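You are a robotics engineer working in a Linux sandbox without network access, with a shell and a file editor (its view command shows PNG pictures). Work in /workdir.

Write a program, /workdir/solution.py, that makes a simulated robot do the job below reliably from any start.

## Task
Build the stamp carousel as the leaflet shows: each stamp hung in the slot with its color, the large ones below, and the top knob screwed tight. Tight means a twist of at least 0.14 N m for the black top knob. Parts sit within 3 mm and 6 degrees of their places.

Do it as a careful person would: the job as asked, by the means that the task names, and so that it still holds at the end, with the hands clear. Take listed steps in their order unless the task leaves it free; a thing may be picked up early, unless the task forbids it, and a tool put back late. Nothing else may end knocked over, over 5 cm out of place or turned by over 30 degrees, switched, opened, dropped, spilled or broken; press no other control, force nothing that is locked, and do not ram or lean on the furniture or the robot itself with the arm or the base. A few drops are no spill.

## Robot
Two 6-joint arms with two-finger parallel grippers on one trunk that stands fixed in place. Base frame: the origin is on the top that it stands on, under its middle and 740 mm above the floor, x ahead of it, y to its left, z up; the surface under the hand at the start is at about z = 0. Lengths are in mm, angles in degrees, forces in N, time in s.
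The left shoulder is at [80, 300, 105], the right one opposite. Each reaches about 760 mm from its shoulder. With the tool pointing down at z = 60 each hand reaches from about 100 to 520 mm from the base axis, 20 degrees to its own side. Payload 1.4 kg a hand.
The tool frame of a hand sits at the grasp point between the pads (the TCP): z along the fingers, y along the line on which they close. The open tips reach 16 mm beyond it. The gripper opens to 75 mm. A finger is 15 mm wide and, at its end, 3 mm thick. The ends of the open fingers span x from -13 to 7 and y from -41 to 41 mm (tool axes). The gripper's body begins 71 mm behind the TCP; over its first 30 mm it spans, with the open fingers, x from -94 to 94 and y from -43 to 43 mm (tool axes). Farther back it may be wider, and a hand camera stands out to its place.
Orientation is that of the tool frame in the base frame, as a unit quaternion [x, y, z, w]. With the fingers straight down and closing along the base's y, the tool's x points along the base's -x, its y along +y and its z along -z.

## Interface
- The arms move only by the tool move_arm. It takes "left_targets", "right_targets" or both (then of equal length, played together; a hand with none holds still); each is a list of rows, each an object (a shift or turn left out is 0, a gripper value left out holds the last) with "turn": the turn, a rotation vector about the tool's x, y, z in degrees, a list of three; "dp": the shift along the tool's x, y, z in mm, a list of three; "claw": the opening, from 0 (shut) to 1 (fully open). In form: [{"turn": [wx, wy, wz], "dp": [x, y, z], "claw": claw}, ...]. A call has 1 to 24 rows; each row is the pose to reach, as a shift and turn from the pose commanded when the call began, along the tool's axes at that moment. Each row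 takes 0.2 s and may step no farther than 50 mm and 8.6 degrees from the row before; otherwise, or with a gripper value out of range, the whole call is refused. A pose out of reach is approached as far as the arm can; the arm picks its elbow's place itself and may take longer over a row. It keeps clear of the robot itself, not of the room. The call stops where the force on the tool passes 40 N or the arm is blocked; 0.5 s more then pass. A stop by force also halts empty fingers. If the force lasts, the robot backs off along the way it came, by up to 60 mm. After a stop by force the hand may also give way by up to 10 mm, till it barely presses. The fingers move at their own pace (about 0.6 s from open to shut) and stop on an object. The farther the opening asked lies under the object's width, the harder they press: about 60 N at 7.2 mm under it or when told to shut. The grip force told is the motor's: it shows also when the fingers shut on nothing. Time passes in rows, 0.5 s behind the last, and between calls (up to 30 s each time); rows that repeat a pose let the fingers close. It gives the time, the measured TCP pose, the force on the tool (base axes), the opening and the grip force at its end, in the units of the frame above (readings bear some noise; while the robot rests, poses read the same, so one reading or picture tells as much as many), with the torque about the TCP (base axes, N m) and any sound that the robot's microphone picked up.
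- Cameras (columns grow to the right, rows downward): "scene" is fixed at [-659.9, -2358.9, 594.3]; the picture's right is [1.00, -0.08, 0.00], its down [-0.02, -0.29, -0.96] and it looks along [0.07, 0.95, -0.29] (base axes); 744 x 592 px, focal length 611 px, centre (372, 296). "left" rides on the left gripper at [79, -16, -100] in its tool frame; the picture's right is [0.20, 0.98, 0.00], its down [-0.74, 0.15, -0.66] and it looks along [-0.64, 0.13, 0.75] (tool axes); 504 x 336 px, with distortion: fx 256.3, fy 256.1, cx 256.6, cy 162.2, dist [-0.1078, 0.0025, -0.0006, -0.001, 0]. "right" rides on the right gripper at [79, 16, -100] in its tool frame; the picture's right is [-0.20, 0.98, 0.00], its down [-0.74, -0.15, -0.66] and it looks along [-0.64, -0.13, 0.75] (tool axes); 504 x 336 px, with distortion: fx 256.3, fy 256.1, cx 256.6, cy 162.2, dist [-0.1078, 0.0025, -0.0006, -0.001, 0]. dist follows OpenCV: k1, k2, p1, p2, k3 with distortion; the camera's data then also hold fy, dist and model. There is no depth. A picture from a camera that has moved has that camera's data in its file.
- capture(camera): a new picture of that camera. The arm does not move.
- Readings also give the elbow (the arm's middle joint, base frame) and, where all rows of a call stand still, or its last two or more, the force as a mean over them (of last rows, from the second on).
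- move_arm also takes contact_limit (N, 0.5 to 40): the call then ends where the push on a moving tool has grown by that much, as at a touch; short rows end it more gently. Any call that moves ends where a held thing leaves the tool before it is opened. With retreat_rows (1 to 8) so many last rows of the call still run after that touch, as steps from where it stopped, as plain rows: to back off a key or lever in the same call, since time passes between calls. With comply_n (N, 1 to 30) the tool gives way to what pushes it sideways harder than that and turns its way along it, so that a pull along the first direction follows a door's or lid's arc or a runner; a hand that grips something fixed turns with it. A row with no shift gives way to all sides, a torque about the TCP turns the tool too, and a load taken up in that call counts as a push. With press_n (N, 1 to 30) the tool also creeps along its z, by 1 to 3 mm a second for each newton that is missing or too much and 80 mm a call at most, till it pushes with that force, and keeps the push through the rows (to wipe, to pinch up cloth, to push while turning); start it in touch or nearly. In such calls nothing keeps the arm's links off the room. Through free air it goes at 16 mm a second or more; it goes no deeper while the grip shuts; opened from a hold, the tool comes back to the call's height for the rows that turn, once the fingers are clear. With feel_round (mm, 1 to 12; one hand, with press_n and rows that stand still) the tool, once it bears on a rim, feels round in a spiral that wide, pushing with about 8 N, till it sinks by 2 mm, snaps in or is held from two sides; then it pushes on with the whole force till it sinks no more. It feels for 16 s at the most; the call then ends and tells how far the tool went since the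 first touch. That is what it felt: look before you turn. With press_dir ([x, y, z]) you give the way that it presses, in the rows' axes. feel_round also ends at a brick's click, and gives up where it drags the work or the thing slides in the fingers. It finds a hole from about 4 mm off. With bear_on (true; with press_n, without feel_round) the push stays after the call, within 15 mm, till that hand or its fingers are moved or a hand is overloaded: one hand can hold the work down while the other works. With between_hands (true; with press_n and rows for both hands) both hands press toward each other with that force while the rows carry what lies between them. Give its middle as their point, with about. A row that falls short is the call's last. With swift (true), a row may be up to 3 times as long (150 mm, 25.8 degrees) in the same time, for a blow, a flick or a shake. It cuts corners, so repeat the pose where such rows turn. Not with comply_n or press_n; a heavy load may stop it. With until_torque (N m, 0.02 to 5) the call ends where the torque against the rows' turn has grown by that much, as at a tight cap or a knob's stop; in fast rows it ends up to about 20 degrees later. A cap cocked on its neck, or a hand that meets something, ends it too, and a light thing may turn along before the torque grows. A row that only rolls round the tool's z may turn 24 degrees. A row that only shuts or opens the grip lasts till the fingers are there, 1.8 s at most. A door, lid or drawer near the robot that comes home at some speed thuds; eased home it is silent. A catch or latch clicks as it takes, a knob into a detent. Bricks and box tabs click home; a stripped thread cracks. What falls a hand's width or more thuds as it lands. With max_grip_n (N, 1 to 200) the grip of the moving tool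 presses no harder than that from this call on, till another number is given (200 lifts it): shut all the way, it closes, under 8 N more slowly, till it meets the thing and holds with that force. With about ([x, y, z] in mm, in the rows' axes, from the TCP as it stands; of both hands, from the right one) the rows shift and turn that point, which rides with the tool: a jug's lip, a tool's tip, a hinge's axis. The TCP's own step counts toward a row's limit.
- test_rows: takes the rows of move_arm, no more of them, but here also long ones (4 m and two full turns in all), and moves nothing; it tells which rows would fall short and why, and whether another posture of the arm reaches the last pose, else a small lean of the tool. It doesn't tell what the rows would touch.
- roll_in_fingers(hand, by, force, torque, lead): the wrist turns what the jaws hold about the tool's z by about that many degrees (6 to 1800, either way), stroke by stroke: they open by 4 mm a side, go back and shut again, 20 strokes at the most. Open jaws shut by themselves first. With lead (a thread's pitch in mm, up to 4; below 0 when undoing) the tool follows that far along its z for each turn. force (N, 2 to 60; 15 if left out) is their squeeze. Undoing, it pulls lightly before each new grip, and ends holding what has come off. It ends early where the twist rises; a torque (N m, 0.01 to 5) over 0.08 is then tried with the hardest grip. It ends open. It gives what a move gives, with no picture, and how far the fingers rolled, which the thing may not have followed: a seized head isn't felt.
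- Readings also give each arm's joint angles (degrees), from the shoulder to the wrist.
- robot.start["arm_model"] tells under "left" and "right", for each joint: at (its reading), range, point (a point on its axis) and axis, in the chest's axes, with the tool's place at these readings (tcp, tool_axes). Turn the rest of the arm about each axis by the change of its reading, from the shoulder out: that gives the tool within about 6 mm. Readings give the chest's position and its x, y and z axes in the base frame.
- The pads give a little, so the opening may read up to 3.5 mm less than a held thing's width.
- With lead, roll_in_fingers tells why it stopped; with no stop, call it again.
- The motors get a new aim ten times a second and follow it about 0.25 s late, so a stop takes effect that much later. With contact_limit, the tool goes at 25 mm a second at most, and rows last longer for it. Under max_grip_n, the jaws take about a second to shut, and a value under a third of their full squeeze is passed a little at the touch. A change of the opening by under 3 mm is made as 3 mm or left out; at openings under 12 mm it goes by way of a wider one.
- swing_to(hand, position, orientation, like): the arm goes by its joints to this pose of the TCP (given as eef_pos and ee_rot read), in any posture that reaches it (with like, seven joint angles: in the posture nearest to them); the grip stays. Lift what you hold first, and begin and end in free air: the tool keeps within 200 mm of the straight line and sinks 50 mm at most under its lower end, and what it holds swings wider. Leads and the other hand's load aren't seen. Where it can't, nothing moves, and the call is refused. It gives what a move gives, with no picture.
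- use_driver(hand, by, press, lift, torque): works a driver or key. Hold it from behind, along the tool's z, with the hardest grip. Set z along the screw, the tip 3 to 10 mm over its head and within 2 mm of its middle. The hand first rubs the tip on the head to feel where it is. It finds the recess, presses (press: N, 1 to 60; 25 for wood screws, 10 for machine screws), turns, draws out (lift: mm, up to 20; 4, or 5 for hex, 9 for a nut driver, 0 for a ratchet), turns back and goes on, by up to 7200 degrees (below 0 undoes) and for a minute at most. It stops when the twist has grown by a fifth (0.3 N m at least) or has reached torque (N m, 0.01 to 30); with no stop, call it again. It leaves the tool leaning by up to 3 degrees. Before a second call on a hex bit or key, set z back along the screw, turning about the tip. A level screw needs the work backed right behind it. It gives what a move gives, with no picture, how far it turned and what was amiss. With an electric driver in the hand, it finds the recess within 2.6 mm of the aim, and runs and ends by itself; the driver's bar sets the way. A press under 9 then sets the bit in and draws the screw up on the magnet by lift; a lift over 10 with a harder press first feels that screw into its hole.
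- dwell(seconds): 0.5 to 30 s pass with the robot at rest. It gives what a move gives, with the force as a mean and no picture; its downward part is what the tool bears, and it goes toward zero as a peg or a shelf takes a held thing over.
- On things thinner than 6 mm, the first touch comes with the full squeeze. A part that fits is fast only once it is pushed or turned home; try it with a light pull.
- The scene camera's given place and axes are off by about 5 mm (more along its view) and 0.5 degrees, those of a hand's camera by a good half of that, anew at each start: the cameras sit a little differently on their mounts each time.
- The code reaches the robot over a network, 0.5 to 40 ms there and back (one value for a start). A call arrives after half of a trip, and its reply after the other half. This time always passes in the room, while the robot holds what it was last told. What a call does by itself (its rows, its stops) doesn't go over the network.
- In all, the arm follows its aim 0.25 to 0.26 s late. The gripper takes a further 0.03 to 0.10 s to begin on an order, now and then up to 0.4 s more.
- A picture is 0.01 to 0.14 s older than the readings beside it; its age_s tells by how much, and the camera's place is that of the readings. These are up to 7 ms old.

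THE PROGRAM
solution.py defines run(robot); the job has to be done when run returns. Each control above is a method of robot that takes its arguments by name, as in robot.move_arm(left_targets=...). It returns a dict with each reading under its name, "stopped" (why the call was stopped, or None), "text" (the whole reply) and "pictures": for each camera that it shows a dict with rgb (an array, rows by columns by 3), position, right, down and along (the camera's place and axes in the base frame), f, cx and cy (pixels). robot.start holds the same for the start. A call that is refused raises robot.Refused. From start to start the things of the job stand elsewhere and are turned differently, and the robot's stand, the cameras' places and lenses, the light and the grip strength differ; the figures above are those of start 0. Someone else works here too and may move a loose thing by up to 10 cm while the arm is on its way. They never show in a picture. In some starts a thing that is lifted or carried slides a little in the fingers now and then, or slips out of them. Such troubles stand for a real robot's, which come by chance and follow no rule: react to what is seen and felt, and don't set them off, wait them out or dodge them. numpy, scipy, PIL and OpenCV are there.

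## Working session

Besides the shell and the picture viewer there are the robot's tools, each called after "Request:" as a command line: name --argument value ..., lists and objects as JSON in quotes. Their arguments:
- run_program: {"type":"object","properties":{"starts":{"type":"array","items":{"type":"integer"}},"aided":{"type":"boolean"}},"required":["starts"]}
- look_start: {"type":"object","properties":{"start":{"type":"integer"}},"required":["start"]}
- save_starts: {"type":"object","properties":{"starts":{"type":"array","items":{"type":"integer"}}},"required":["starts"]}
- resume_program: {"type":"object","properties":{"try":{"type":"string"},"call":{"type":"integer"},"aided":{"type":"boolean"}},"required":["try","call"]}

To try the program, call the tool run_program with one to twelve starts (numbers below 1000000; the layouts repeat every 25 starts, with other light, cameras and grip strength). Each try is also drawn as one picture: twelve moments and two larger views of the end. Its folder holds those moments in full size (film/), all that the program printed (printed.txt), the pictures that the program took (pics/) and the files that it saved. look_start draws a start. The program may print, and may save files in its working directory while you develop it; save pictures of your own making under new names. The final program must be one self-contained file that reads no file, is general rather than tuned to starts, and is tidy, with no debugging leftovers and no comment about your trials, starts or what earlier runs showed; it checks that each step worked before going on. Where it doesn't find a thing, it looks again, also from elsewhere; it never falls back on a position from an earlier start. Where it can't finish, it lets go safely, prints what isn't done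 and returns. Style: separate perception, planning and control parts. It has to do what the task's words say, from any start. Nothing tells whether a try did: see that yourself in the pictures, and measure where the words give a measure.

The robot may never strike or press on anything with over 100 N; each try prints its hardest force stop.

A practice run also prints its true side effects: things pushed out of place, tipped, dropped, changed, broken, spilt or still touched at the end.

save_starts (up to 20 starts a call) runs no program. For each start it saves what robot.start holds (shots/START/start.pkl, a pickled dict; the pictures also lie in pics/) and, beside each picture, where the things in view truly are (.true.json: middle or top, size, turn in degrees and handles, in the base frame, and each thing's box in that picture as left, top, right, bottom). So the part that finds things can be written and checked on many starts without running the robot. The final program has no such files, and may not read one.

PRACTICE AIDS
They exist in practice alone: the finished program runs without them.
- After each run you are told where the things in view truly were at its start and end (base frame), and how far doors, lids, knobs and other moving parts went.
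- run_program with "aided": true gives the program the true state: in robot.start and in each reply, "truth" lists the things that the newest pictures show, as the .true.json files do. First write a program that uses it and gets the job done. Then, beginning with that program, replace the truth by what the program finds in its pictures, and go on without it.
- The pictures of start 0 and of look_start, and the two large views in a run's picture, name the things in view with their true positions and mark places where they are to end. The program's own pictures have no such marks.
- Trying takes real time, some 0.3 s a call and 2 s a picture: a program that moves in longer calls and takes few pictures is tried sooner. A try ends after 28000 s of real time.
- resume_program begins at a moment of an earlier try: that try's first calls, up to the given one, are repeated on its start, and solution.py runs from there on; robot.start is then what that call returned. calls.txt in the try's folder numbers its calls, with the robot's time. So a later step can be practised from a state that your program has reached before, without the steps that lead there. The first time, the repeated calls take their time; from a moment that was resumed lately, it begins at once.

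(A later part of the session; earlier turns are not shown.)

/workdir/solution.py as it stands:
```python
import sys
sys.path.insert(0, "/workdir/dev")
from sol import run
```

Request:
run_program --starts '[820,821,822,823,824,825,826,828,829,830,831,832]' --aided true

```text
start 820: the program ran to its end; ended at 1710 s after 878 calls; force stops 0; side effects: none; picture: runs/078_start820/film.png
truly, at the start (base frame, mm): long wooden sleeve middle [493.0, -46.0, 33.0], turned -76.0 degrees; large stamp wheel middle [421.0, 227.0, 15.0], turned -14.0 degrees; large red stamp middle [146.0, 296.0, 32.0], turned -74.0 degrees; large blue stamp middle [362.0, 399.0, 32.0], turned -59.0 degrees; large yellow stamp middle [272.0, 303.0, 32.0], turned -138.0 degrees; large purple stamp middle [230.0, 139.0, 32.0], turned -84.0 degrees; large green stamp middle [211.0, 352.0, 32.0], turned 82.0 degrees; large pink stamp middle [376.0, 479.0, 32.0], turned -13.0 degrees; large orange stamp middle [177.0, 418.0, 32.0], turned 142.0 degrees; short wooden sleeve middle [440.0, -5.0, 23.0], turned 113.0 degrees; small stamp wheel middle [445.0, -218.0, 15.0], turned -76.0 degrees; small black stamp middle [199.0, -245.0, 29.0], turned 6.0 degrees; small orange stamp middle [157.0, 133.0, 29.0], turned 136.0 degrees; small green stamp middle [474.0, 86.0, 29.0], turned 127.0 degrees; small red stamp middle [224.0, 12.0, 29.0], turned 7.0 degrees; small blue stamp middle [186.0, -205.0, 29.0], turned 154.0 degrees
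truly, at the end (base frame, mm): large stamp wheel middle [335.0, 41.0, 98.0], turned 39.0 degrees; large yellow stamp middle [291.0, 95.0, 75.0], turned -141.0 degrees; large purple stamp middle [266.0, 49.0, 75.0], turned -95.0 degrees; large green stamp middle [282.0, -3.0, 75.0], turned -50.0 degrees; large pink stamp middle [328.0, -28.0, 75.0], turned -5.0 degrees; large teal stamp middle [379.0, -12.0, 75.0], turned 40.0 degrees; large orange stamp middle [404.0, 34.0, 75.0], turned 85.0 degrees; small stamp wheel middle [335.0, 41.0, 173.0], turned -13.0 degrees; small black stamp middle [384.0, 28.0, 153.0], turned 76.0 degrees; small orange stamp middle [370.0, 78.0, 153.0], turned 135.0 degrees; small green stamp middle [321.0, 90.0, 153.0], turned -163.0 degrees; small red stamp middle [284.0, 52.0, 153.0], turned -103.0 degrees; small blue stamp middle [299.0, 4.0, 153.0], turned -41.0 degrees; small yellow stamp middle [350.0, -8.0, 153.0], turned 17.0 degrees; brass collar middle [335.0, 41.0, 192.0], turned 15.0 degrees; black top knob middle [335.0, 41.0, 212.0], turned 58.0 degrees
Trying again: the large wheel is not where it was.
The carousel is built and its knob is tight.
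VERDICT 0/-1.0/gr2 -1/-1.3/bl6 1/-1.1/te6 0/-0.3/ye2 1/-1.1/gr4 1/-0.3/re0 2/-0.4/bl4 1/-0.5/pu3 0/-0.8/ye5 1/-0.6/pi5 0/-0.6/bl1 0/0.2/re3 1/-0.6/or7 -2/-1.1/or1
calls 878 pics 192 clock 1710 real 1012 cpu 88

start 821: the program ran to its end; ended at 1549 s after 789 calls; force stops 0; side effects: none; picture: runs/078_start821/film.png
truly, at the start (base frame, mm): long wooden sleeve middle [162.0, 76.0, 33.0], turned -43.0 degrees; large stamp wheel middle [450.0, 75.0, 15.0], turned -70.0 degrees; large red stamp middle [484.0, -98.0, 32.0], turned -23.0 degrees; large blue stamp middle [67.0, 154.0, 32.0], turned 161.0 degrees; large yellow stamp middle [248.0, -29.0, 32.0], turned -21.0 degrees; large purple stamp middle [178.0, -5.0, 32.0], turned 88.0 degrees; large green stamp middle [304.0, 100.0, 32.0], turned -96.0 degrees; large pink stamp middle [400.0, 247.0, 32.0], turned -27.0 degrees; large teal stamp middle [349.0, -260.0, 32.0], turned 98.0 degrees; large orange stamp middle [190.0, 134.0, 32.0], turned -94.0 degrees; short wooden sleeve middle [238.0, -295.0, 23.0], turned -119.0 degrees; small stamp wheel middle [515.0, -464.0, 15.0], turned -94.0 degrees; small black stamp middle [205.0, -365.0, 29.0], turned -102.0 degrees; small orange stamp middle [311.0, -362.0, 29.0], turned -6.0 degrees; small red stamp middle [477.0, -166.0, 29.0], turned 10.0 degrees; small blue stamp middle [254.0, 47.0, 29.0], turned 7.0 degrees
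truly, at the end (base frame, mm): long wooden sleeve middle [333.0, -159.0, 51.0], turned -81.0 degrees; large stamp wheel middle [333.0, -160.0, 98.0], turned -81.0 degrees; large red stamp middle [345.0, -229.0, 75.0], turned 9.0 degrees; large blue stamp middle [390.0, -200.0, 75.0], turned 54.0 degrees; large yellow stamp middle [401.0, -149.0, 75.0], turned 100.0 degrees; large purple stamp middle [374.0, -104.0, 75.0], turned 144.0 degrees; large green stamp middle [323.0, -91.0, 75.0], turned -172.0 degrees; large pink stamp middle [277.0, -118.0, 75.0], turned -125.0 degrees; large teal stamp middle [265.0, -171.0, 75.0], turned -82.0 degrees; large orange stamp middle [292.0, -215.0, 75.0], turned -35.0 degrees; short wooden sleeve middle [333.0, -159.0, 136.0], turned -126.0 degrees; small stamp wheel middle [332.0, -160.0, 173.0], turned 31.0 degrees; small black stamp middle [377.0, -134.0, 153.0], turned 121.0 degrees; small orange stamp middle [332.0, -108.0, 153.0], turned -177.0 degrees; small green stamp middle [286.0, -135.0, 153.0], turned -119.0 degrees; small red stamp middle [288.0, -186.0, 153.0], turned -58.0 degrees
Trying again: the small green stamp faces another way.
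The carousel is built and its knob is tight.
VERDICT ?brass collar ?black top knob 0/0.0/re0 0/-0.6/pu3 0/0.4/gr2 1/-0.9/re3 -1/-1.1/te6 0/-0.0/bl0 !small blue stamp 131/521.8/bl4 -1/-0.3/gr4 1/-1.1/ye2 2/0.0/or1 0/-0.4/bl1 ?small yellow stamp 1/0.0/pi5 1/-1.4/or7
calls 789 pics 179 clock 1549 real 954 cpu 79

start 822: the program ran to its end; ended at 2365 s after 1193 calls; force stops 0; side effects: none; picture: runs/078_start822/film.png
truly, at the start (base frame, mm): long wooden sleeve middle [491.0, 51.0, 33.0], turned -157.0 degrees; large stamp wheel middle [450.0, 475.0, 15.0], turned -70.0 degrees; large red stamp middle [175.0, 524.0, 32.0], turned -144.0 degrees; large blue stamp middle [292.0, 466.0, 32.0], turned -36.0 degrees; large yellow stamp middle [286.0, 585.0, 32.0], turned -124.0 degrees; large purple stamp middle [217.0, 455.0, 32.0], turned -14.0 degrees; large green stamp middle [295.0, 359.0, 32.0], turned 84.0 degrees; large pink stamp middle [238.0, 526.0, 32.0], turned 14.0 degrees; large teal stamp middle [119.0, 644.0, 32.0], turned -140.0 degrees; large orange stamp middle [24.0, 443.0, 32.0], turned 106.0 degrees; small stamp wheel middle [363.0, -8.0, 15.0], turned 178.0 degrees; small black stamp middle [142.0, 171.0, 29.0], turned -150.0 degrees; small orange stamp middle [501.0, 285.0, 29.0], turned -116.0 degrees; small green stamp middle [154.0, 374.0, 29.0], turned 96.0 degrees; small blue stamp middle [445.0, 263.0, 29.0], turned 71.0 degrees; small yellow stamp middle [451.0, 105.0, 29.0], turned -142.0 degrees
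truly, at the end (base frame, mm): large stamp wheel middle [334.0, 242.0, 98.0], turned -90.0 degrees; large red stamp middle [334.0, 173.0, 75.0], turned 0.0 degrees; large blue stamp middle [382.0, 193.0, 75.0], turned 46.0 degrees; large yellow stamp middle [404.0, 243.0, 75.0], turned 91.0 degrees; large purple stamp middle [383.0, 292.0, 75.0], turned 135.0 degrees; large pink stamp middle [284.0, 291.0, 75.0], turned -135.0 degrees; large teal stamp middle [265.0, 243.0, 75.0], turned -89.0 degrees; small stamp wheel middle [333.0, 242.0, 173.0], turned 179.0 degrees; small black stamp middle [280.0, 244.0, 153.0], turned -92.0 degrees; small orange stamp middle [305.0, 199.0, 153.0], turned -32.0 degrees; small green stamp middle [357.0, 197.0, 153.0], turned 28.0 degrees; small red stamp middle [384.0, 240.0, 153.0], turned 88.0 degrees; small blue stamp middle [359.0, 286.0, 153.0], turned 147.0 degrees; small yellow stamp middle [307.0, 287.0, 153.0], turned -150.0 degrees; brass collar middle [333.0, 242.0, 192.0], turned -24.0 degrees; black top knob middle [333.0, 242.0, 212.0], turned 18.0 degrees
Trying again: the hand would come too near the robot's body.
Trying again: the hand would come too near the robot's body.
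Trying again: the hand would come too near the robot's body.
Trying again: the hand would come too near the robot's body.
Trying again: the hand would come too near the robot's body.
Trying again: the hand would come too near the robot's body.
Trying again: the hand would come too near the robot's body.
Trying again: the hand would come too near the robot's body.
Trying again: the large orange stamp is not where it was.
Trying again: the hand would come too near the robot's body.
Trying again: the hand would come too near the robot's body.
Trying again: the hand would come too near the robot's body.
Trying again: the hand would come too near the robot's body.
Trying again: the hand would come too near the robot's body.
Trying again: the hand would come too near the robot's body.
Trying again: the hand would come too near the robot's body.
Trying again: stopped in row 24 (left hand): the held thing left the tool; the commanded pose is now the measured one.
Trying again: the collar is not where it was.
Trying again: the hand would come too near the robot's body.
The carousel is built and its knob is tight.
VERDICT ?black top knob -2/-0.9/bl4 -1/-1.0/re3 1/-1.0/te6 1/1.0/gr4 0/-1.0/re0 -1/-1.0/gr2 -1/-0.7/or1 -1/1.0/bl0 0/0.0/pi5 1/0.0/ye2 1/-1.4/bl1 1/-0.0/ye5 0/0.0/pu3 0/-0.7/or7
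calls 1193 pics 275 clock 2366 real 1395 cpu 209

start 823: the program ran to its end; ended at 2180 s after 1123 calls; force stops 0; side effects: none; picture: runs/078_start823/film.png
truly, at the start (base frame, mm): long wooden sleeve middle [325.0, -161.0, 33.0], turned -18.0 degrees; large stamp wheel middle [457.0, 261.0, 15.0], turned -84.0 degrees; large blue stamp middle [356.0, 117.0, 32.0], turned 155.0 degrees; large yellow stamp middle [450.0, -81.0, 32.0], turned -155.0 degrees; large purple stamp middle [414.0, 422.0, 32.0], turned 74.0 degrees; large pink stamp middle [196.0, 376.0, 32.0], turned 35.0 degrees; large teal stamp middle [142.0, 43.0, 32.0], turned 125.0 degrees; large orange stamp middle [251.0, 344.0, 32.0], turned 94.0 degrees; short wooden sleeve middle [273.0, 107.0, 23.0], turned 10.0 degrees; small stamp wheel middle [447.0, -251.0, 15.0], turned -74.0 degrees; small black stamp middle [61.0, -68.0, 29.0], turned -130.0 degrees; small orange stamp middle [247.0, -140.0, 29.0], turned -107.0 degrees; small green stamp middle [327.0, -103.0, 29.0], turned 136.0 degrees; small red stamp middle [476.0, -2.0, 29.0], turned 100.0 degrees; small blue stamp middle [446.0, 55.0, 29.0], turned -3.0 degrees; small yellow stamp middle [219.0, -272.0, 29.0], turned -47.0 degrees
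truly, at the end (base frame, mm): large stamp wheel middle [334.0, -9.0, 98.0], turned 151.0 degrees; large red stamp middle [274.0, 25.0, 75.0], turned -117.0 degrees; large yellow stamp middle [299.0, -70.0, 75.0], turned -29.0 degrees; large purple stamp middle [352.0, -76.0, 75.0], turned 17.0 degrees; large green stamp middle [395.0, -42.0, 75.0], turned 62.0 degrees; large pink stamp middle [401.0, 10.0, 75.0], turned 107.0 degrees; large orange stamp middle [315.0, 58.0, 75.0], turned -163.0 degrees; short wooden sleeve middle [334.0, -9.0, 136.0], turned 4.0 degrees; small stamp wheel middle [334.0, -9.0, 173.0], turned 7.0 degrees; small black stamp middle [384.0, -1.0, 153.0], turned 97.0 degrees; small orange stamp middle [354.0, 38.0, 153.0], turned 158.0 degrees; small green stamp middle [303.0, 33.0, 153.0], turned -142.0 degrees; small red stamp middle [283.0, -15.0, 153.0], turned -82.0 degrees; small blue stamp middle [313.0, -55.0, 153.0], turned -23.0 degrees; small yellow stamp middle [365.0, -49.0, 153.0], turned 38.0 degrees; brass collar middle [334.0, -9.0, 192.0], turned 142.0 degrees
Trying again: the hand would come too near the robot's body.
Trying again: the hand would come too near the robot's body.
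Trying again: the hand would come too near the robot's body.
Trying again: the hand would come too near the robot's body.
Trying again: the hand would come too near the robot's body.
The carousel is built and its knob is tight.
VERDICT ?brass collar ?black top knob 1/-1.4/ye5 1/-1.0/bl1 1/-0.6/gr4 -1/-0.6/te6 1/0.2/gr2 0/-1.4/bl4 1/-0.4/or7 1/-0.9/or1 0/0.3/ye2 1/-0.6/re3 1/-0.4/pi5 1/-0.6/pu3 2/-1.0/re0 0/-1.4/bl0
calls 1123 pics 222 clock 2180 real 1247 cpu 110

start 824: the program ran to its end; ended at 1771 s after 888 calls; force stops 0; side effects: none; picture: runs/078_start824/film.png
truly, at the start (base frame, mm): long wooden sleeve middle [382.0, 246.0, 33.0], turned -86.0 degrees; large stamp wheel middle [394.0, 557.0, 15.0], turned -18.0 degrees; large red stamp middle [434.0, 393.0, 32.0], turned -128.0 degrees; large blue stamp middle [229.0, 484.0, 32.0], turned -66.0 degrees; large yellow stamp middle [470.0, 324.0, 32.0], turned 176.0 degrees; large purple stamp middle [420.0, 778.0, 32.0], turned 54.0 degrees; large green stamp middle [116.0, 714.0, 32.0], turned 110.0 degrees; large pink stamp middle [104.0, 488.0, 32.0], turned -68.0 degrees; large teal stamp middle [226.0, 540.0, 32.0], turned -162.0 degrees; large orange stamp middle [226.0, 693.0, 32.0], turned 104.0 degrees; short wooden sleeve middle [231.0, 139.0, 23.0], turned 125.0 degrees; small stamp wheel middle [433.0, 64.0, 15.0], turned -20.0 degrees; small black stamp middle [253.0, 84.0, 29.0], turned -24.0 degrees; small orange stamp middle [176.0, 114.0, 29.0], turned -105.0 degrees; small green stamp middle [216.0, 386.0, 29.0], turned -35.0 degrees; small red stamp middle [362.0, 199.0, 29.0], turned 129.0 degrees
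truly, at the end (base frame, mm): large stamp wheel middle [328.0, 342.0, 98.0], turned 60.0 degrees; large yellow stamp middle [267.0, 378.0, 75.0], turned -119.0 degrees; large purple stamp middle [261.0, 324.0, 75.0], turned -75.0 degrees; large green stamp middle [292.0, 282.0, 75.0], turned -29.0 degrees; large pink stamp middle [346.0, 275.0, 75.0], turned 15.0 degrees; large teal stamp middle [388.0, 308.0, 75.0], turned 60.0 degrees; small stamp wheel middle [328.0, 342.0, 173.0], turned 177.0 degrees; small black stamp middle [277.0, 345.0, 153.0], turned -92.0 degrees; small orange stamp middle [300.0, 300.0, 153.0], turned -33.0 degrees; small green stamp middle [351.0, 297.0, 153.0], turned 28.0 degrees; small red stamp middle [379.0, 340.0, 153.0], turned 87.0 degrees; small yellow stamp middle [304.0, 389.0, 153.0], turned -152.0 degrees; brass collar middle [328.0, 342.0, 192.0], turned -110.0 degrees; black top knob middle [328.0, 343.0, 212.0], turned -136.0 degrees; carousel foot middle [328.0, 343.0, 104.0], turned -98.0 degrees; blue tab card middle [297.0, -268.0, 14.0], turned 0.0 degrees
The carousel is built and its knob is tight.
VERDICT ?brass collar ?black top knob -1/-0.6/bl1 1/-0.9/bl0 !small blue stamp 18/189.9/bl4 1/-1.5/gr2 1/-0.0/gr4 0/-0.6/pu3 0/-0.9/or7 0/-1.0/te6 0/-0.2/re0 0/-0.6/pi5 1/0.8/ye2 0/-1.0/re3 0/-1.5/or1 1/0.8/ye5
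calls 888 pics 205 clock 1771 real 1115 cpu 104

start 825: the program ran to its end; ended at 2037 s after 1014 calls; force stops 0; side effects: none; picture: runs/078_start825/film.png
truly, at the start (base frame, mm): long wooden sleeve middle [277.0, -287.0, 33.0], turned -9.0 degrees; large stamp wheel middle [438.0, 73.0, 15.0], turned -72.0 degrees; large red stamp middle [288.0, -59.0, 32.0], turned 160.0 degrees; large green stamp middle [375.0, 272.0, 32.0], turned -136.0 degrees; large pink stamp middle [245.0, 157.0, 32.0], turned -7.0 degrees; large teal stamp middle [219.0, -104.0, 32.0], turned 171.0 degrees; large orange stamp middle [161.0, 132.0, 32.0], turned -164.0 degrees; short wooden sleeve middle [456.0, -121.0, 23.0], turned 109.0 degrees; small stamp wheel middle [419.0, -390.0, 15.0], turned 91.0 degrees; small black stamp middle [218.0, -483.0, 29.0], turned -131.0 degrees; small orange stamp middle [378.0, -497.0, 29.0], turned -32.0 degrees; small red stamp middle [228.0, -353.0, 29.0], turned -9.0 degrees; small blue stamp middle [469.0, -272.0, 29.0], turned 21.0 degrees; small yellow stamp middle [181.0, -372.0, 29.0], turned 177.0 degrees; black top knob middle [324.0, -280.0, 15.0], turned -4.0 degrees; carousel foot middle [335.0, -160.0, 104.0], turned -90.0 degrees
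truly, at the end (base frame, mm): long wooden sleeve middle [333.0, -159.0, 51.0], turned 6.0 degrees; large stamp wheel middle [332.0, -159.0, 98.0], turned 91.0 degrees; large red stamp middle [331.0, -90.0, 75.0], turned -180.0 degrees; large blue stamp middle [282.0, -111.0, 75.0], turned -134.0 degrees; large yellow stamp middle [263.0, -160.0, 75.0], turned -88.0 degrees; large purple stamp middle [283.0, -209.0, 75.0], turned -44.0 degrees; large green stamp middle [333.0, -229.0, 75.0], turned -1.0 degrees; large pink stamp middle [381.0, -207.0, 75.0], turned 46.0 degrees; large teal stamp middle [401.0, -159.0, 75.0], turned 91.0 degrees; large orange stamp middle [381.0, -110.0, 75.0], turned 137.0 degrees; short wooden sleeve middle [332.0, -160.0, 136.0], turned 14.0 degrees; small stamp wheel middle [333.0, -159.0, 173.0], turned 179.0 degrees; small black stamp middle [282.0, -158.0, 153.0], turned -91.0 degrees; small orange stamp middle [307.0, -203.0, 153.0], turned -31.0 degrees; small green stamp middle [359.0, -204.0, 153.0], turned 29.0 degrees; small red stamp middle [384.0, -161.0, 153.0], turned 90.0 degrees
Trying again: the small yellow stamp faces another way.
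Trying again: the hand would come too near the robot's body.
The carousel is built and its knob is tight.
VERDICT ?brass collar !black top knob [  -8.  -121.  -196.5] 0/-1.0/te6 0/-1.5/bl4 1/-0.7/or7 -1/-1.0/re0 0/-1.0/bl0 -2/0.0/gr4 0/-0.7/bl1 0/0.0/pu3 0/-0.0/gr2 0/-0.9/or1 1/-1.0/ye2 0/-1.4/pi5 1/-1.0/re3 !small yellow stamp -64/186.7/ye1
calls 1014 pics 226 clock 2036 real 1233 cpu 127

start 826: the program ran to its end; ended at 1979 s after 1073 calls; force stops 0; side effects: none; picture: runs/078_start826/film.png
truly, at the start (base frame, mm): long wooden sleeve middle [399.0, 21.0, 33.0], turned 35.0 degrees; large stamp wheel middle [395.0, 345.0, 15.0], turned -85.0 degrees; large red stamp middle [121.0, 417.0, 32.0], turned 127.0 degrees; large blue stamp middle [361.0, 571.0, 32.0], turned -74.0 degrees; large yellow stamp middle [280.0, -64.0, 32.0], turned 68.0 degrees; large purple stamp middle [234.0, 300.0, 32.0], turned -46.0 degrees; large green stamp middle [200.0, 187.0, 32.0], turned 57.0 degrees; large pink stamp middle [375.0, 504.0, 32.0], turned 77.0 degrees; large teal stamp middle [216.0, -74.0, 32.0], turned 139.0 degrees; large orange stamp middle [131.0, 175.0, 32.0], turned -74.0 degrees; short wooden sleeve middle [491.0, 216.0, 23.0], turned 70.0 degrees; small stamp wheel middle [402.0, -100.0, 15.0], turned -17.0 degrees; small black stamp middle [68.0, 127.0, 29.0], turned -157.0 degrees; small orange stamp middle [106.0, -112.0, 29.0], turned -84.0 degrees; small green stamp middle [241.0, 98.0, 29.0], turned 117.0 degrees; small red stamp middle [244.0, -3.0, 29.0], turned -15.0 degrees
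truly, at the end (base frame, mm): large stamp wheel middle [334.0, 144.0, 98.0], turned 31.0 degrees; large yellow stamp middle [298.0, 203.0, 75.0], turned -149.0 degrees; large purple stamp middle [266.0, 160.0, 75.0], turned -103.0 degrees; large pink stamp middle [317.0, 77.0, 75.0], turned -13.0 degrees; large teal stamp middle [369.0, 84.0, 75.0], turned 31.0 degrees; small stamp wheel middle [334.0, 143.0, 173.0], turned 86.0 degrees; small black stamp middle [338.0, 194.0, 153.0], turned 176.0 degrees; small orange stamp middle [292.0, 172.0, 153.0], turned -124.0 degrees; small green stamp middle [288.0, 121.0, 153.0], turned -64.0 degrees; small red stamp middle [330.0, 91.0, 153.0], turned -4.0 degrees; small blue stamp middle [377.0, 115.0, 153.0], turned 54.0 degrees; brass collar middle [334.0, 144.0, 192.0], turned 150.0 degrees; black top knob middle [334.0, 143.0, 212.0], turned -135.0 degrees; yellow tab card middle [297.0, -382.0, 14.0], turned 0.0 degrees; green tab card middle [297.0, -296.0, 14.0], turned 0.0 degrees; card rest middle [290.0, -382.0, 7.0], turned -90.0 degrees
Trying again: the hand would come too near the robot's body.
Trying again: the hand would come too near the robot's body.
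Trying again: the wheel is not to be seen.
The carousel is built and its knob is tight.
VERDICT ?black top knob 2/1.3/gr4 0/0.2/re3 0/-1.0/gr2 0/-0.5/te6 0/-0.9/re0 0/-0.9/ye2 -1/-0.6/ye5 1/-0.9/pi5 1/-0.9/bl1 0/-1.0/or1 1/-0.1/pu3 0/-0.8/bl0 -1/-0.9/or7 -2/-0.7/bl4
calls 1073 pics 214 clock 1979 real 1241 cpu 116

start 828: the program ran to its end; ended at 1876 s after 930 calls; force stops 0; side effects: none; picture: runs/078_start828/film.png
truly, at the start (base frame, mm): long wooden sleeve middle [462.0, 149.0, 33.0], turned 68.0 degrees; large stamp wheel middle [424.0, 380.0, 15.0], turned -82.0 degrees; large red stamp middle [135.0, 217.0, 32.0], turned 7.0 degrees; large blue stamp middle [204.0, 440.0, 32.0], turned 66.0 degrees; large yellow stamp middle [301.0, 26.0, 32.0], turned -92.0 degrees; large green stamp middle [164.0, 152.0, 32.0], turned 4.0 degrees; large pink stamp middle [274.0, 565.0, 32.0], turned 101.0 degrees; large orange stamp middle [183.0, 330.0, 32.0], turned 102.0 degrees; small stamp wheel middle [415.0, -24.0, 15.0], turned 82.0 degrees; small black stamp middle [245.0, -122.0, 29.0], turned 37.0 degrees; small orange stamp middle [315.0, -164.0, 29.0], turned 161.0 degrees; small green stamp middle [110.0, -44.0, 29.0], turned -28.0 degrees; small red stamp middle [150.0, 23.0, 29.0], turned -152.0 degrees; small blue stamp middle [416.0, -177.0, 29.0], turned 11.0 degrees; small yellow stamp middle [453.0, 237.0, 29.0], turned -151.0 degrees; black top knob middle [159.0, -154.0, 15.0], turned -159.0 degrees
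truly, at the end (base frame, mm): long wooden sleeve middle [335.0, 143.0, 51.0], turned 59.0 degrees; large stamp wheel middle [335.0, 143.0, 98.0], turned 9.0 degrees; large red stamp middle [404.0, 154.0, 75.0], turned 101.0 degrees; large blue stamp middle [375.0, 200.0, 75.0], turned 144.0 degrees; large yellow stamp middle [323.0, 212.0, 75.0], turned -173.0 degrees; large purple stamp middle [280.0, 184.0, 75.0], turned -126.0 degrees; large green stamp middle [267.0, 132.0, 75.0], turned -80.0 degrees; large pink stamp middle [293.0, 87.0, 75.0], turned -36.0 degrees; large teal stamp middle [346.0, 75.0, 75.0], turned 9.0 degrees; large orange stamp middle [392.0, 103.0, 75.0], turned 55.0 degrees; short wooden sleeve middle [335.0, 143.0, 136.0], turned -119.0 degrees; small stamp wheel middle [335.0, 144.0, 173.0], turned 53.0 degrees; small black stamp middle [366.0, 185.0, 153.0], turned 144.0 degrees; small orange stamp middle [314.0, 191.0, 153.0], turned -154.0 degrees; small green stamp middle [283.0, 150.0, 153.0], turned -96.0 degrees; small red stamp middle [304.0, 103.0, 153.0], turned -38.0 degrees
Trying again: the large wheel is not where it was.
Trying again: the large yellow stamp is not where it was.
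Trying again: the large yellow stamp is not where it was.
Trying again: the hand would come too near the robot's body.
Trying again: the hand would come too near the robot's body.
The carousel is built and its knob is tight.
VERDICT ?brass collar !black top knob [-176.  -297.  -196.5] 1/-0.6/bl0 1/-1.1/gr4 -2/0.0/ye2 0/-1.1/te6 -2/-0.6/bl4 0/-0.4/bl1 0/-1.4/pu3 -1/-0.6/re3 1/-0.4/or7 2/-0.1/re0 !small yellow stamp 37/211.8/ye0 1/0.3/gr2 3/-0.5/or1 0/0.0/pi5
calls 930 pics 208 clock 1876 real 1175 cpu 127

start 829: the program ran to its end; ended at 1792 s after 900 calls; force stops 0; side effects: none; picture: runs/078_start829/film.png
truly, at the start (base frame, mm): long wooden sleeve middle [462.0, -169.0, 33.0], turned 41.0 degrees; large stamp wheel middle [421.0, 36.0, 15.0], turned 179.0 degrees; large red stamp middle [288.0, -16.0, 32.0], turned -158.0 degrees; large blue stamp middle [205.0, 187.0, 32.0], turned 130.0 degrees; large yellow stamp middle [472.0, 219.0, 32.0], turned 43.0 degrees; large purple stamp middle [203.0, -147.0, 32.0], turned -19.0 degrees; large pink stamp middle [370.0, 310.0, 32.0], turned 166.0 degrees; large teal stamp middle [196.0, 100.0, 32.0], turned 152.0 degrees; large orange stamp middle [160.0, 270.0, 32.0], turned 92.0 degrees; short wooden sleeve middle [244.0, -234.0, 23.0], turned -19.0 degrees; small stamp wheel middle [402.0, -424.0, 15.0], turned 90.0 degrees; small black stamp middle [208.0, -412.0, 29.0], turned 29.0 degrees; small orange stamp middle [195.0, -229.0, 29.0], turned 113.0 degrees; small green stamp middle [170.0, -367.0, 29.0], turned 18.0 degrees; small blue stamp middle [227.0, -331.0, 29.0], turned 176.0 degrees; small yellow stamp middle [400.0, -309.0, 29.0], turned -18.0 degrees
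truly, at the end (base frame, mm): long wooden sleeve middle [334.0, -161.0, 51.0], turned 53.0 degrees; large stamp wheel middle [334.0, -160.0, 98.0], turned 84.0 degrees; large red stamp middle [342.0, -91.0, 75.0], turned 174.0 degrees; large blue stamp middle [290.0, -106.0, 75.0], turned -141.0 degrees; large yellow stamp middle [265.0, -153.0, 75.0], turned -96.0 degrees; large purple stamp middle [281.0, -204.0, 75.0], turned -50.0 degrees; large green stamp middle [328.0, -229.0, 75.0], turned -7.0 degrees; large pink stamp middle [379.0, -213.0, 75.0], turned 40.0 degrees; large teal stamp middle [403.0, -167.0, 75.0], turned 85.0 degrees; large orange stamp middle [389.0, -116.0, 75.0], turned 129.0 degrees; short wooden sleeve middle [334.0, -160.0, 136.0], turned -47.0 degrees; small stamp wheel middle [333.0, -160.0, 173.0], turned -9.0 degrees; small black stamp middle [384.0, -168.0, 153.0], turned 81.0 degrees; small orange stamp middle [365.0, -121.0, 153.0], turned 141.0 degrees; small green stamp middle [314.0, -113.0, 153.0], turned -159.0 degrees; small red stamp middle [281.0, -152.0, 153.0], turned -99.0 degrees
The carousel is built and its knob is tight.
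VERDICT ?brass collar ?black top knob 0/-0.5/re0 0/0.6/re3 1/-1.1/pu3 0/-1.3/gr2 1/-0.6/te6 0/-0.6/bl4 0/-1.6/or1 0/-0.4/bl0 -1/-0.7/gr4 !small yellow stamp 162/63.0/ye0 0/0.4/or7 0/-0.3/bl1 1/-0.5/pi5 0/-0.6/ye2
calls 900 pics 196 clock 1792 real 1086 cpu 92

start 830: the program ran to its end; ended at 2041 s after 1060 calls; force stops 0; side effects: none; picture: runs/078_start830/film.png
truly, at the start (base frame, mm): large stamp wheel middle [433.0, 225.0, 15.0], turned -92.0 degrees; large red stamp middle [183.0, 35.0, 32.0], turned -171.0 degrees; large yellow stamp middle [353.0, 85.0, 32.0], turned -11.0 degrees; large purple stamp middle [257.0, 192.0, 32.0], turned -160.0 degrees; large green stamp middle [249.0, 273.0, 32.0], turned -137.0 degrees; large teal stamp middle [118.0, 137.0, 32.0], turned -50.0 degrees; large orange stamp middle [255.0, 103.0, 32.0], turned 157.0 degrees; short wooden sleeve middle [238.0, -109.0, 23.0], turned -112.0 degrees; small stamp wheel middle [419.0, -278.0, 15.0], turned -95.0 degrees; small black stamp middle [332.0, -133.0, 29.0], turned -37.0 degrees; small orange stamp middle [271.0, -167.0, 29.0], turned 105.0 degrees; small red stamp middle [85.0, -140.0, 29.0], turned 107.0 degrees; small blue stamp middle [453.0, 31.0, 29.0], turned -171.0 degrees; small yellow stamp middle [98.0, -38.0, 29.0], turned -73.0 degrees; brass collar middle [473.0, -118.0, 4.0], turned 1.0 degrees; black top knob middle [218.0, -370.0, 15.0], turned -128.0 degrees
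truly, at the end (base frame, mm): long wooden sleeve middle [335.0, -10.0, 51.0], turned 145.0 degrees; large stamp wheel middle [335.0, -9.0, 98.0], turned -164.0 degrees; large blue stamp middle [302.0, -70.0, 75.0], turned -29.0 degrees; large yellow stamp middle [353.0, -76.0, 75.0], turned 15.0 degrees; large purple stamp middle [395.0, -44.0, 75.0], turned 61.0 degrees; large green stamp middle [402.0, 9.0, 75.0], turned 107.0 degrees; large teal stamp middle [317.0, 58.0, 75.0], turned -162.0 degrees; large orange stamp middle [274.0, 24.0, 75.0], turned -118.0 degrees; small stamp wheel middle [335.0, -9.0, 173.0], turned -124.0 degrees; small black stamp middle [306.0, -51.0, 153.0], turned -34.0 degrees; small orange stamp middle [358.0, -55.0, 153.0], turned 26.0 degrees; small red stamp middle [365.0, 33.0, 153.0], turned 146.0 degrees; small blue stamp middle [313.0, 37.0, 153.0], turned -154.0 degrees; small yellow stamp middle [284.0, -6.0, 153.0], turned -94.0 degrees; brass collar middle [335.0, -10.0, 192.0], turned 47.0 degrees; black top knob middle [335.0, -10.0, 212.0], turned 23.0 degrees
Trying again: the hand would come too near the robot's body.
Trying again: the hand would come too near the robot's body.
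The carousel is built and its knob is tight.
VERDICT !brass collar [ 138. -109. -188.] !black top knob [-117.  -361.  -196.5] 0/-1.0/bl4 1/-0.6/gr4 -1/0.2/gr2 0/-1.0/bl0 0/-0.5/pu3 1/-0.6/or7 0/-0.6/bl1 0/-0.6/or1 -1/-0.6/ye2 1/-1.0/pi5 2/-0.6/te6 0/-0.6/re0 0/-0.4/re3 0/-0.9/ye5
calls 1060 pics 214 clock 2041 real 1218 cpu 108

start 831: the program ran to its end; ended at 1797 s after 917 calls; force stops 0; side effects: none; picture: runs/078_start831/film.png
truly, at the start (base frame, mm): long wooden sleeve middle [389.0, -147.0, 33.0], turned -24.0 degrees; large stamp wheel middle [454.0, 260.0, 15.0], turned -80.0 degrees; large red stamp middle [286.0, 144.0, 32.0], turned 24.0 degrees; large blue stamp middle [277.0, 347.0, 32.0], turned 88.0 degrees; large purple stamp middle [188.0, 199.0, 32.0], turned 134.0 degrees; large green stamp middle [417.0, 412.0, 32.0], turned 13.0 degrees; large pink stamp middle [180.0, 258.0, 32.0], turned 84.0 degrees; large orange stamp middle [215.0, 81.0, 32.0], turned -63.0 degrees; short wooden sleeve middle [460.0, 92.0, 23.0], turned 71.0 degrees; small stamp wheel middle [454.0, -294.0, 15.0], turned -5.0 degrees; small black stamp middle [226.0, -165.0, 29.0], turned 141.0 degrees; small orange stamp middle [486.0, -47.0, 29.0], turned -144.0 degrees; small green stamp middle [140.0, -298.0, 29.0], turned -172.0 degrees; small red stamp middle [279.0, -108.0, 29.0], turned 112.0 degrees; small blue stamp middle [159.0, -49.0, 29.0], turned -54.0 degrees; small yellow stamp middle [340.0, -104.0, 29.0], turned -54.0 degrees
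truly, at the end (base frame, mm): large stamp wheel middle [335.0, -12.0, 98.0], turned -140.0 degrees; large red stamp middle [282.0, -56.0, 75.0], turned -52.0 degrees; large blue stamp middle [329.0, -82.0, 75.0], turned -5.0 degrees; large yellow stamp middle [379.0, -66.0, 75.0], turned 40.0 degrees; large purple stamp middle [404.0, -17.0, 75.0], turned 85.0 degrees; large pink stamp middle [341.0, 57.0, 75.0], turned 174.0 degrees; large teal stamp middle [291.0, 41.0, 75.0], turned -141.0 degrees; large orange stamp middle [266.0, -5.0, 75.0], turned -95.0 degrees; small stamp wheel middle [334.0, -11.0, 173.0], turned -37.0 degrees; small black stamp middle [375.0, -42.0, 153.0], turned 53.0 degrees; small orange stamp middle [382.0, 10.0, 153.0], turned 111.0 degrees; small green stamp middle [340.0, 40.0, 153.0], turned 174.0 degrees; small red stamp middle [293.0, 19.0, 153.0], turned -126.0 degrees; small blue stamp middle [286.0, -31.0, 153.0], turned -68.0 degrees; small yellow stamp middle [328.0, -62.0, 153.0], turned -6.0 degrees; brass collar middle [334.0, -12.0, 192.0], turned 64.0 degrees
The carousel is built and its knob is tight.
VERDICT ?black top knob 0/-0.6/bl0 -2/-1.1/re0 1/-0.6/gr2 -1/-1.1/te6 1/-0.6/ye5 0/-0.6/or7 0/-0.8/pu3 1/-1.2/re3 0/-0.5/gr4 -1/-0.7/pi5 0/-0.3/ye2 -1/0.0/bl4 -2/0.4/or1 0/0.3/bl1
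calls 917 pics 201 clock 1797 real 1093 cpu 102

start 832: the program ran to its end; ended at 296 s after 141 calls; force stops 0; side effects: none; picture: runs/078_start832/film.png
truly, at the start (base frame, mm): long wooden sleeve middle [513.0, 421.0, 33.0], turned 117.0 degrees; large stamp wheel middle [407.0, 865.0, 15.0], turned 88.0 degrees; large red stamp middle [365.0, 667.0, 32.0], turned -15.0 degrees; large blue stamp middle [156.0, 401.0, 32.0], turned 75.0 degrees; large yellow stamp middle [218.0, 611.0, 32.0], turned -89.0 degrees; large purple stamp middle [67.0, 616.0, 32.0], turned 124.0 degrees; large green stamp middle [72.0, 744.0, 32.0], turned -13.0 degrees; large pink stamp middle [285.0, 593.0, 32.0], turned -148.0 degrees; large teal stamp middle [365.0, 540.0, 32.0], turned -120.0 degrees; large orange stamp middle [215.0, 475.0, 32.0], turned 100.0 degrees; short wooden sleeve middle [431.0, 680.0, 23.0], turned -49.0 degrees; small stamp wheel middle [328.0, 275.0, 15.0], turned -89.0 degrees; small black stamp middle [153.0, 179.0, 29.0], turned -65.0 degrees; small orange stamp middle [359.0, 140.0, 29.0], turned -162.0 degrees; small green stamp middle [190.0, 319.0, 29.0], turned -11.0 degrees; small red stamp middle [510.0, 377.0, 29.0], turned 81.0 degrees
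truly, at the end (base frame, mm): long wooden sleeve middle [336.0, 440.0, 51.0], turned 81.0 degrees; large stamp wheel middle [367.0, 913.0, 15.0], turned 88.0 degrees; large red stamp middle [365.0, 667.0, 32.0], turned -15.0 degrees; large yellow stamp middle [218.0, 611.0, 32.0], turned -89.0 degrees; large purple stamp middle [67.0, 616.0, 32.0], turned 124.0 degrees; large green stamp middle [72.0, 744.0, 32.0], turned -13.0 degrees; large pink stamp middle [285.0, 593.0, 32.0], turned -148.0 degrees; large teal stamp middle [217.0, 715.0, 32.0], turned -91.0 degrees; short wooden sleeve middle [431.0, 680.0, 23.0], turned -49.0 degrees; small stamp wheel middle [271.0, 219.0, 15.0], turned -98.0 degrees; small black stamp middle [153.0, 179.0, 29.0], turned -65.0 degrees; small orange stamp middle [359.0, 140.0, 29.0], turned -162.0 degrees; small green stamp middle [190.0, 319.0, 29.0], turned -11.0 degrees; small red stamp middle [510.0, 377.0, 29.0], turned 81.0 degrees; small blue stamp middle [111.0, 558.0, 29.0], turned 86.0 degrees; small yellow stamp middle [494.0, 491.0, 29.0], turned 165.0 degrees
Trying again: the large wheel is not where it was.
Trying again: no hand can do the next step.
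Trying again: no hand can do the next step.
Stopping: the large wheel could not be fitted.
Not done: large wheel not fitted, small wheel not fitted, knob not fitted, small blue stamp not fitted, collar not fitted, small green stamp not fitted, large purple stamp not fitted, large pink stamp not fitted, large orange stamp not fitted, small red stamp not fitted, small black stamp not fitted, small orange stamp not fitted, large green stamp not fitted, short sleeve not fitted, large yellow stamp not fitted, small yellow stamp not fitted, large teal stamp not fitted, large blue stamp not fitted, large red stamp not fitted, knob not tight.
VERDICT !long wooden sleeve [ -31.  -473.     0.5] !large stamp wheel [  0.   0. -83.] !short wooden sleeve [  64.  -233.  -112.5] !small stamp wheel [ -96. -694. -158.] ?brass collar ?black top knob !small blue stamp -146/322.9/bl4 !small green stamp 117/76.7/gr4 !large purple stamp 171/352.1/pu3 !large pink stamp -146/260.3/pi4 !large orange stamp 102/393.6/or4 !small red stamp -31/234.5/re2 !small black stamp 3/72.6/bl5 !small orange stamp 146/66.3/or1 !large green stamp 34/270.0/gr3 !large yellow stamp -42/266.8/ye3 ?small yellow stamp !large teal stamp -44/178.4/te3 !large blue stamp 77/483.8/bl4 !large red stamp -13/176.0/re4
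calls 141 pics 39 clock 296 real 266 cpu 42
```

```bash
cd /workdir && ls && ls src && wc -l src/* && cat mk.sh && ls runs | tail -15
```

```text
dev
mk.sh
pics
runs
shots
solution.py
src
start0
a_geometry.py
b_arm.py
c_parts.py
d_view.py
e_map.py
f_find.py
f_scene.py
g_space.py
h_plan.py
k_control.py
l_skills.py
m_job.py
   120 src/a_geometry.py
   148 src/b_arm.py
   171 src/c_parts.py
   207 src/d_view.py
    87 src/e_map.py
   174 src/f_find.py
   346 src/f_scene.py
   195 src/g_space.py
   526 src/h_plan.py
   183 src/k_control.py
   422 src/l_skills.py
   227 src/m_job.py
  2806 total
#!/bin/bash
# mk.sh final | dev [resume.pkl]
cd /workdir
if [ "$1" = final ]; then cat src/[a-y]_*.py > solution.py; exit; fi
cat src/[a-y]_*.py dev/tail.py > dev/sol.py
echo "RESUME = ${2:+'$2'}${2:+ or }None" >> dev/sol.py

printf 'import sys\nsys.path.insert(0, "/workdir/dev")\nfrom sol import run\n' > solution.py
077_start817
077_start818
077_start819
078_start820
078_start821
078_start822
078_start823
078_start824
078_start825
078_start826
078_start828
078_start829
078_start830
078_start831
078_start832
```

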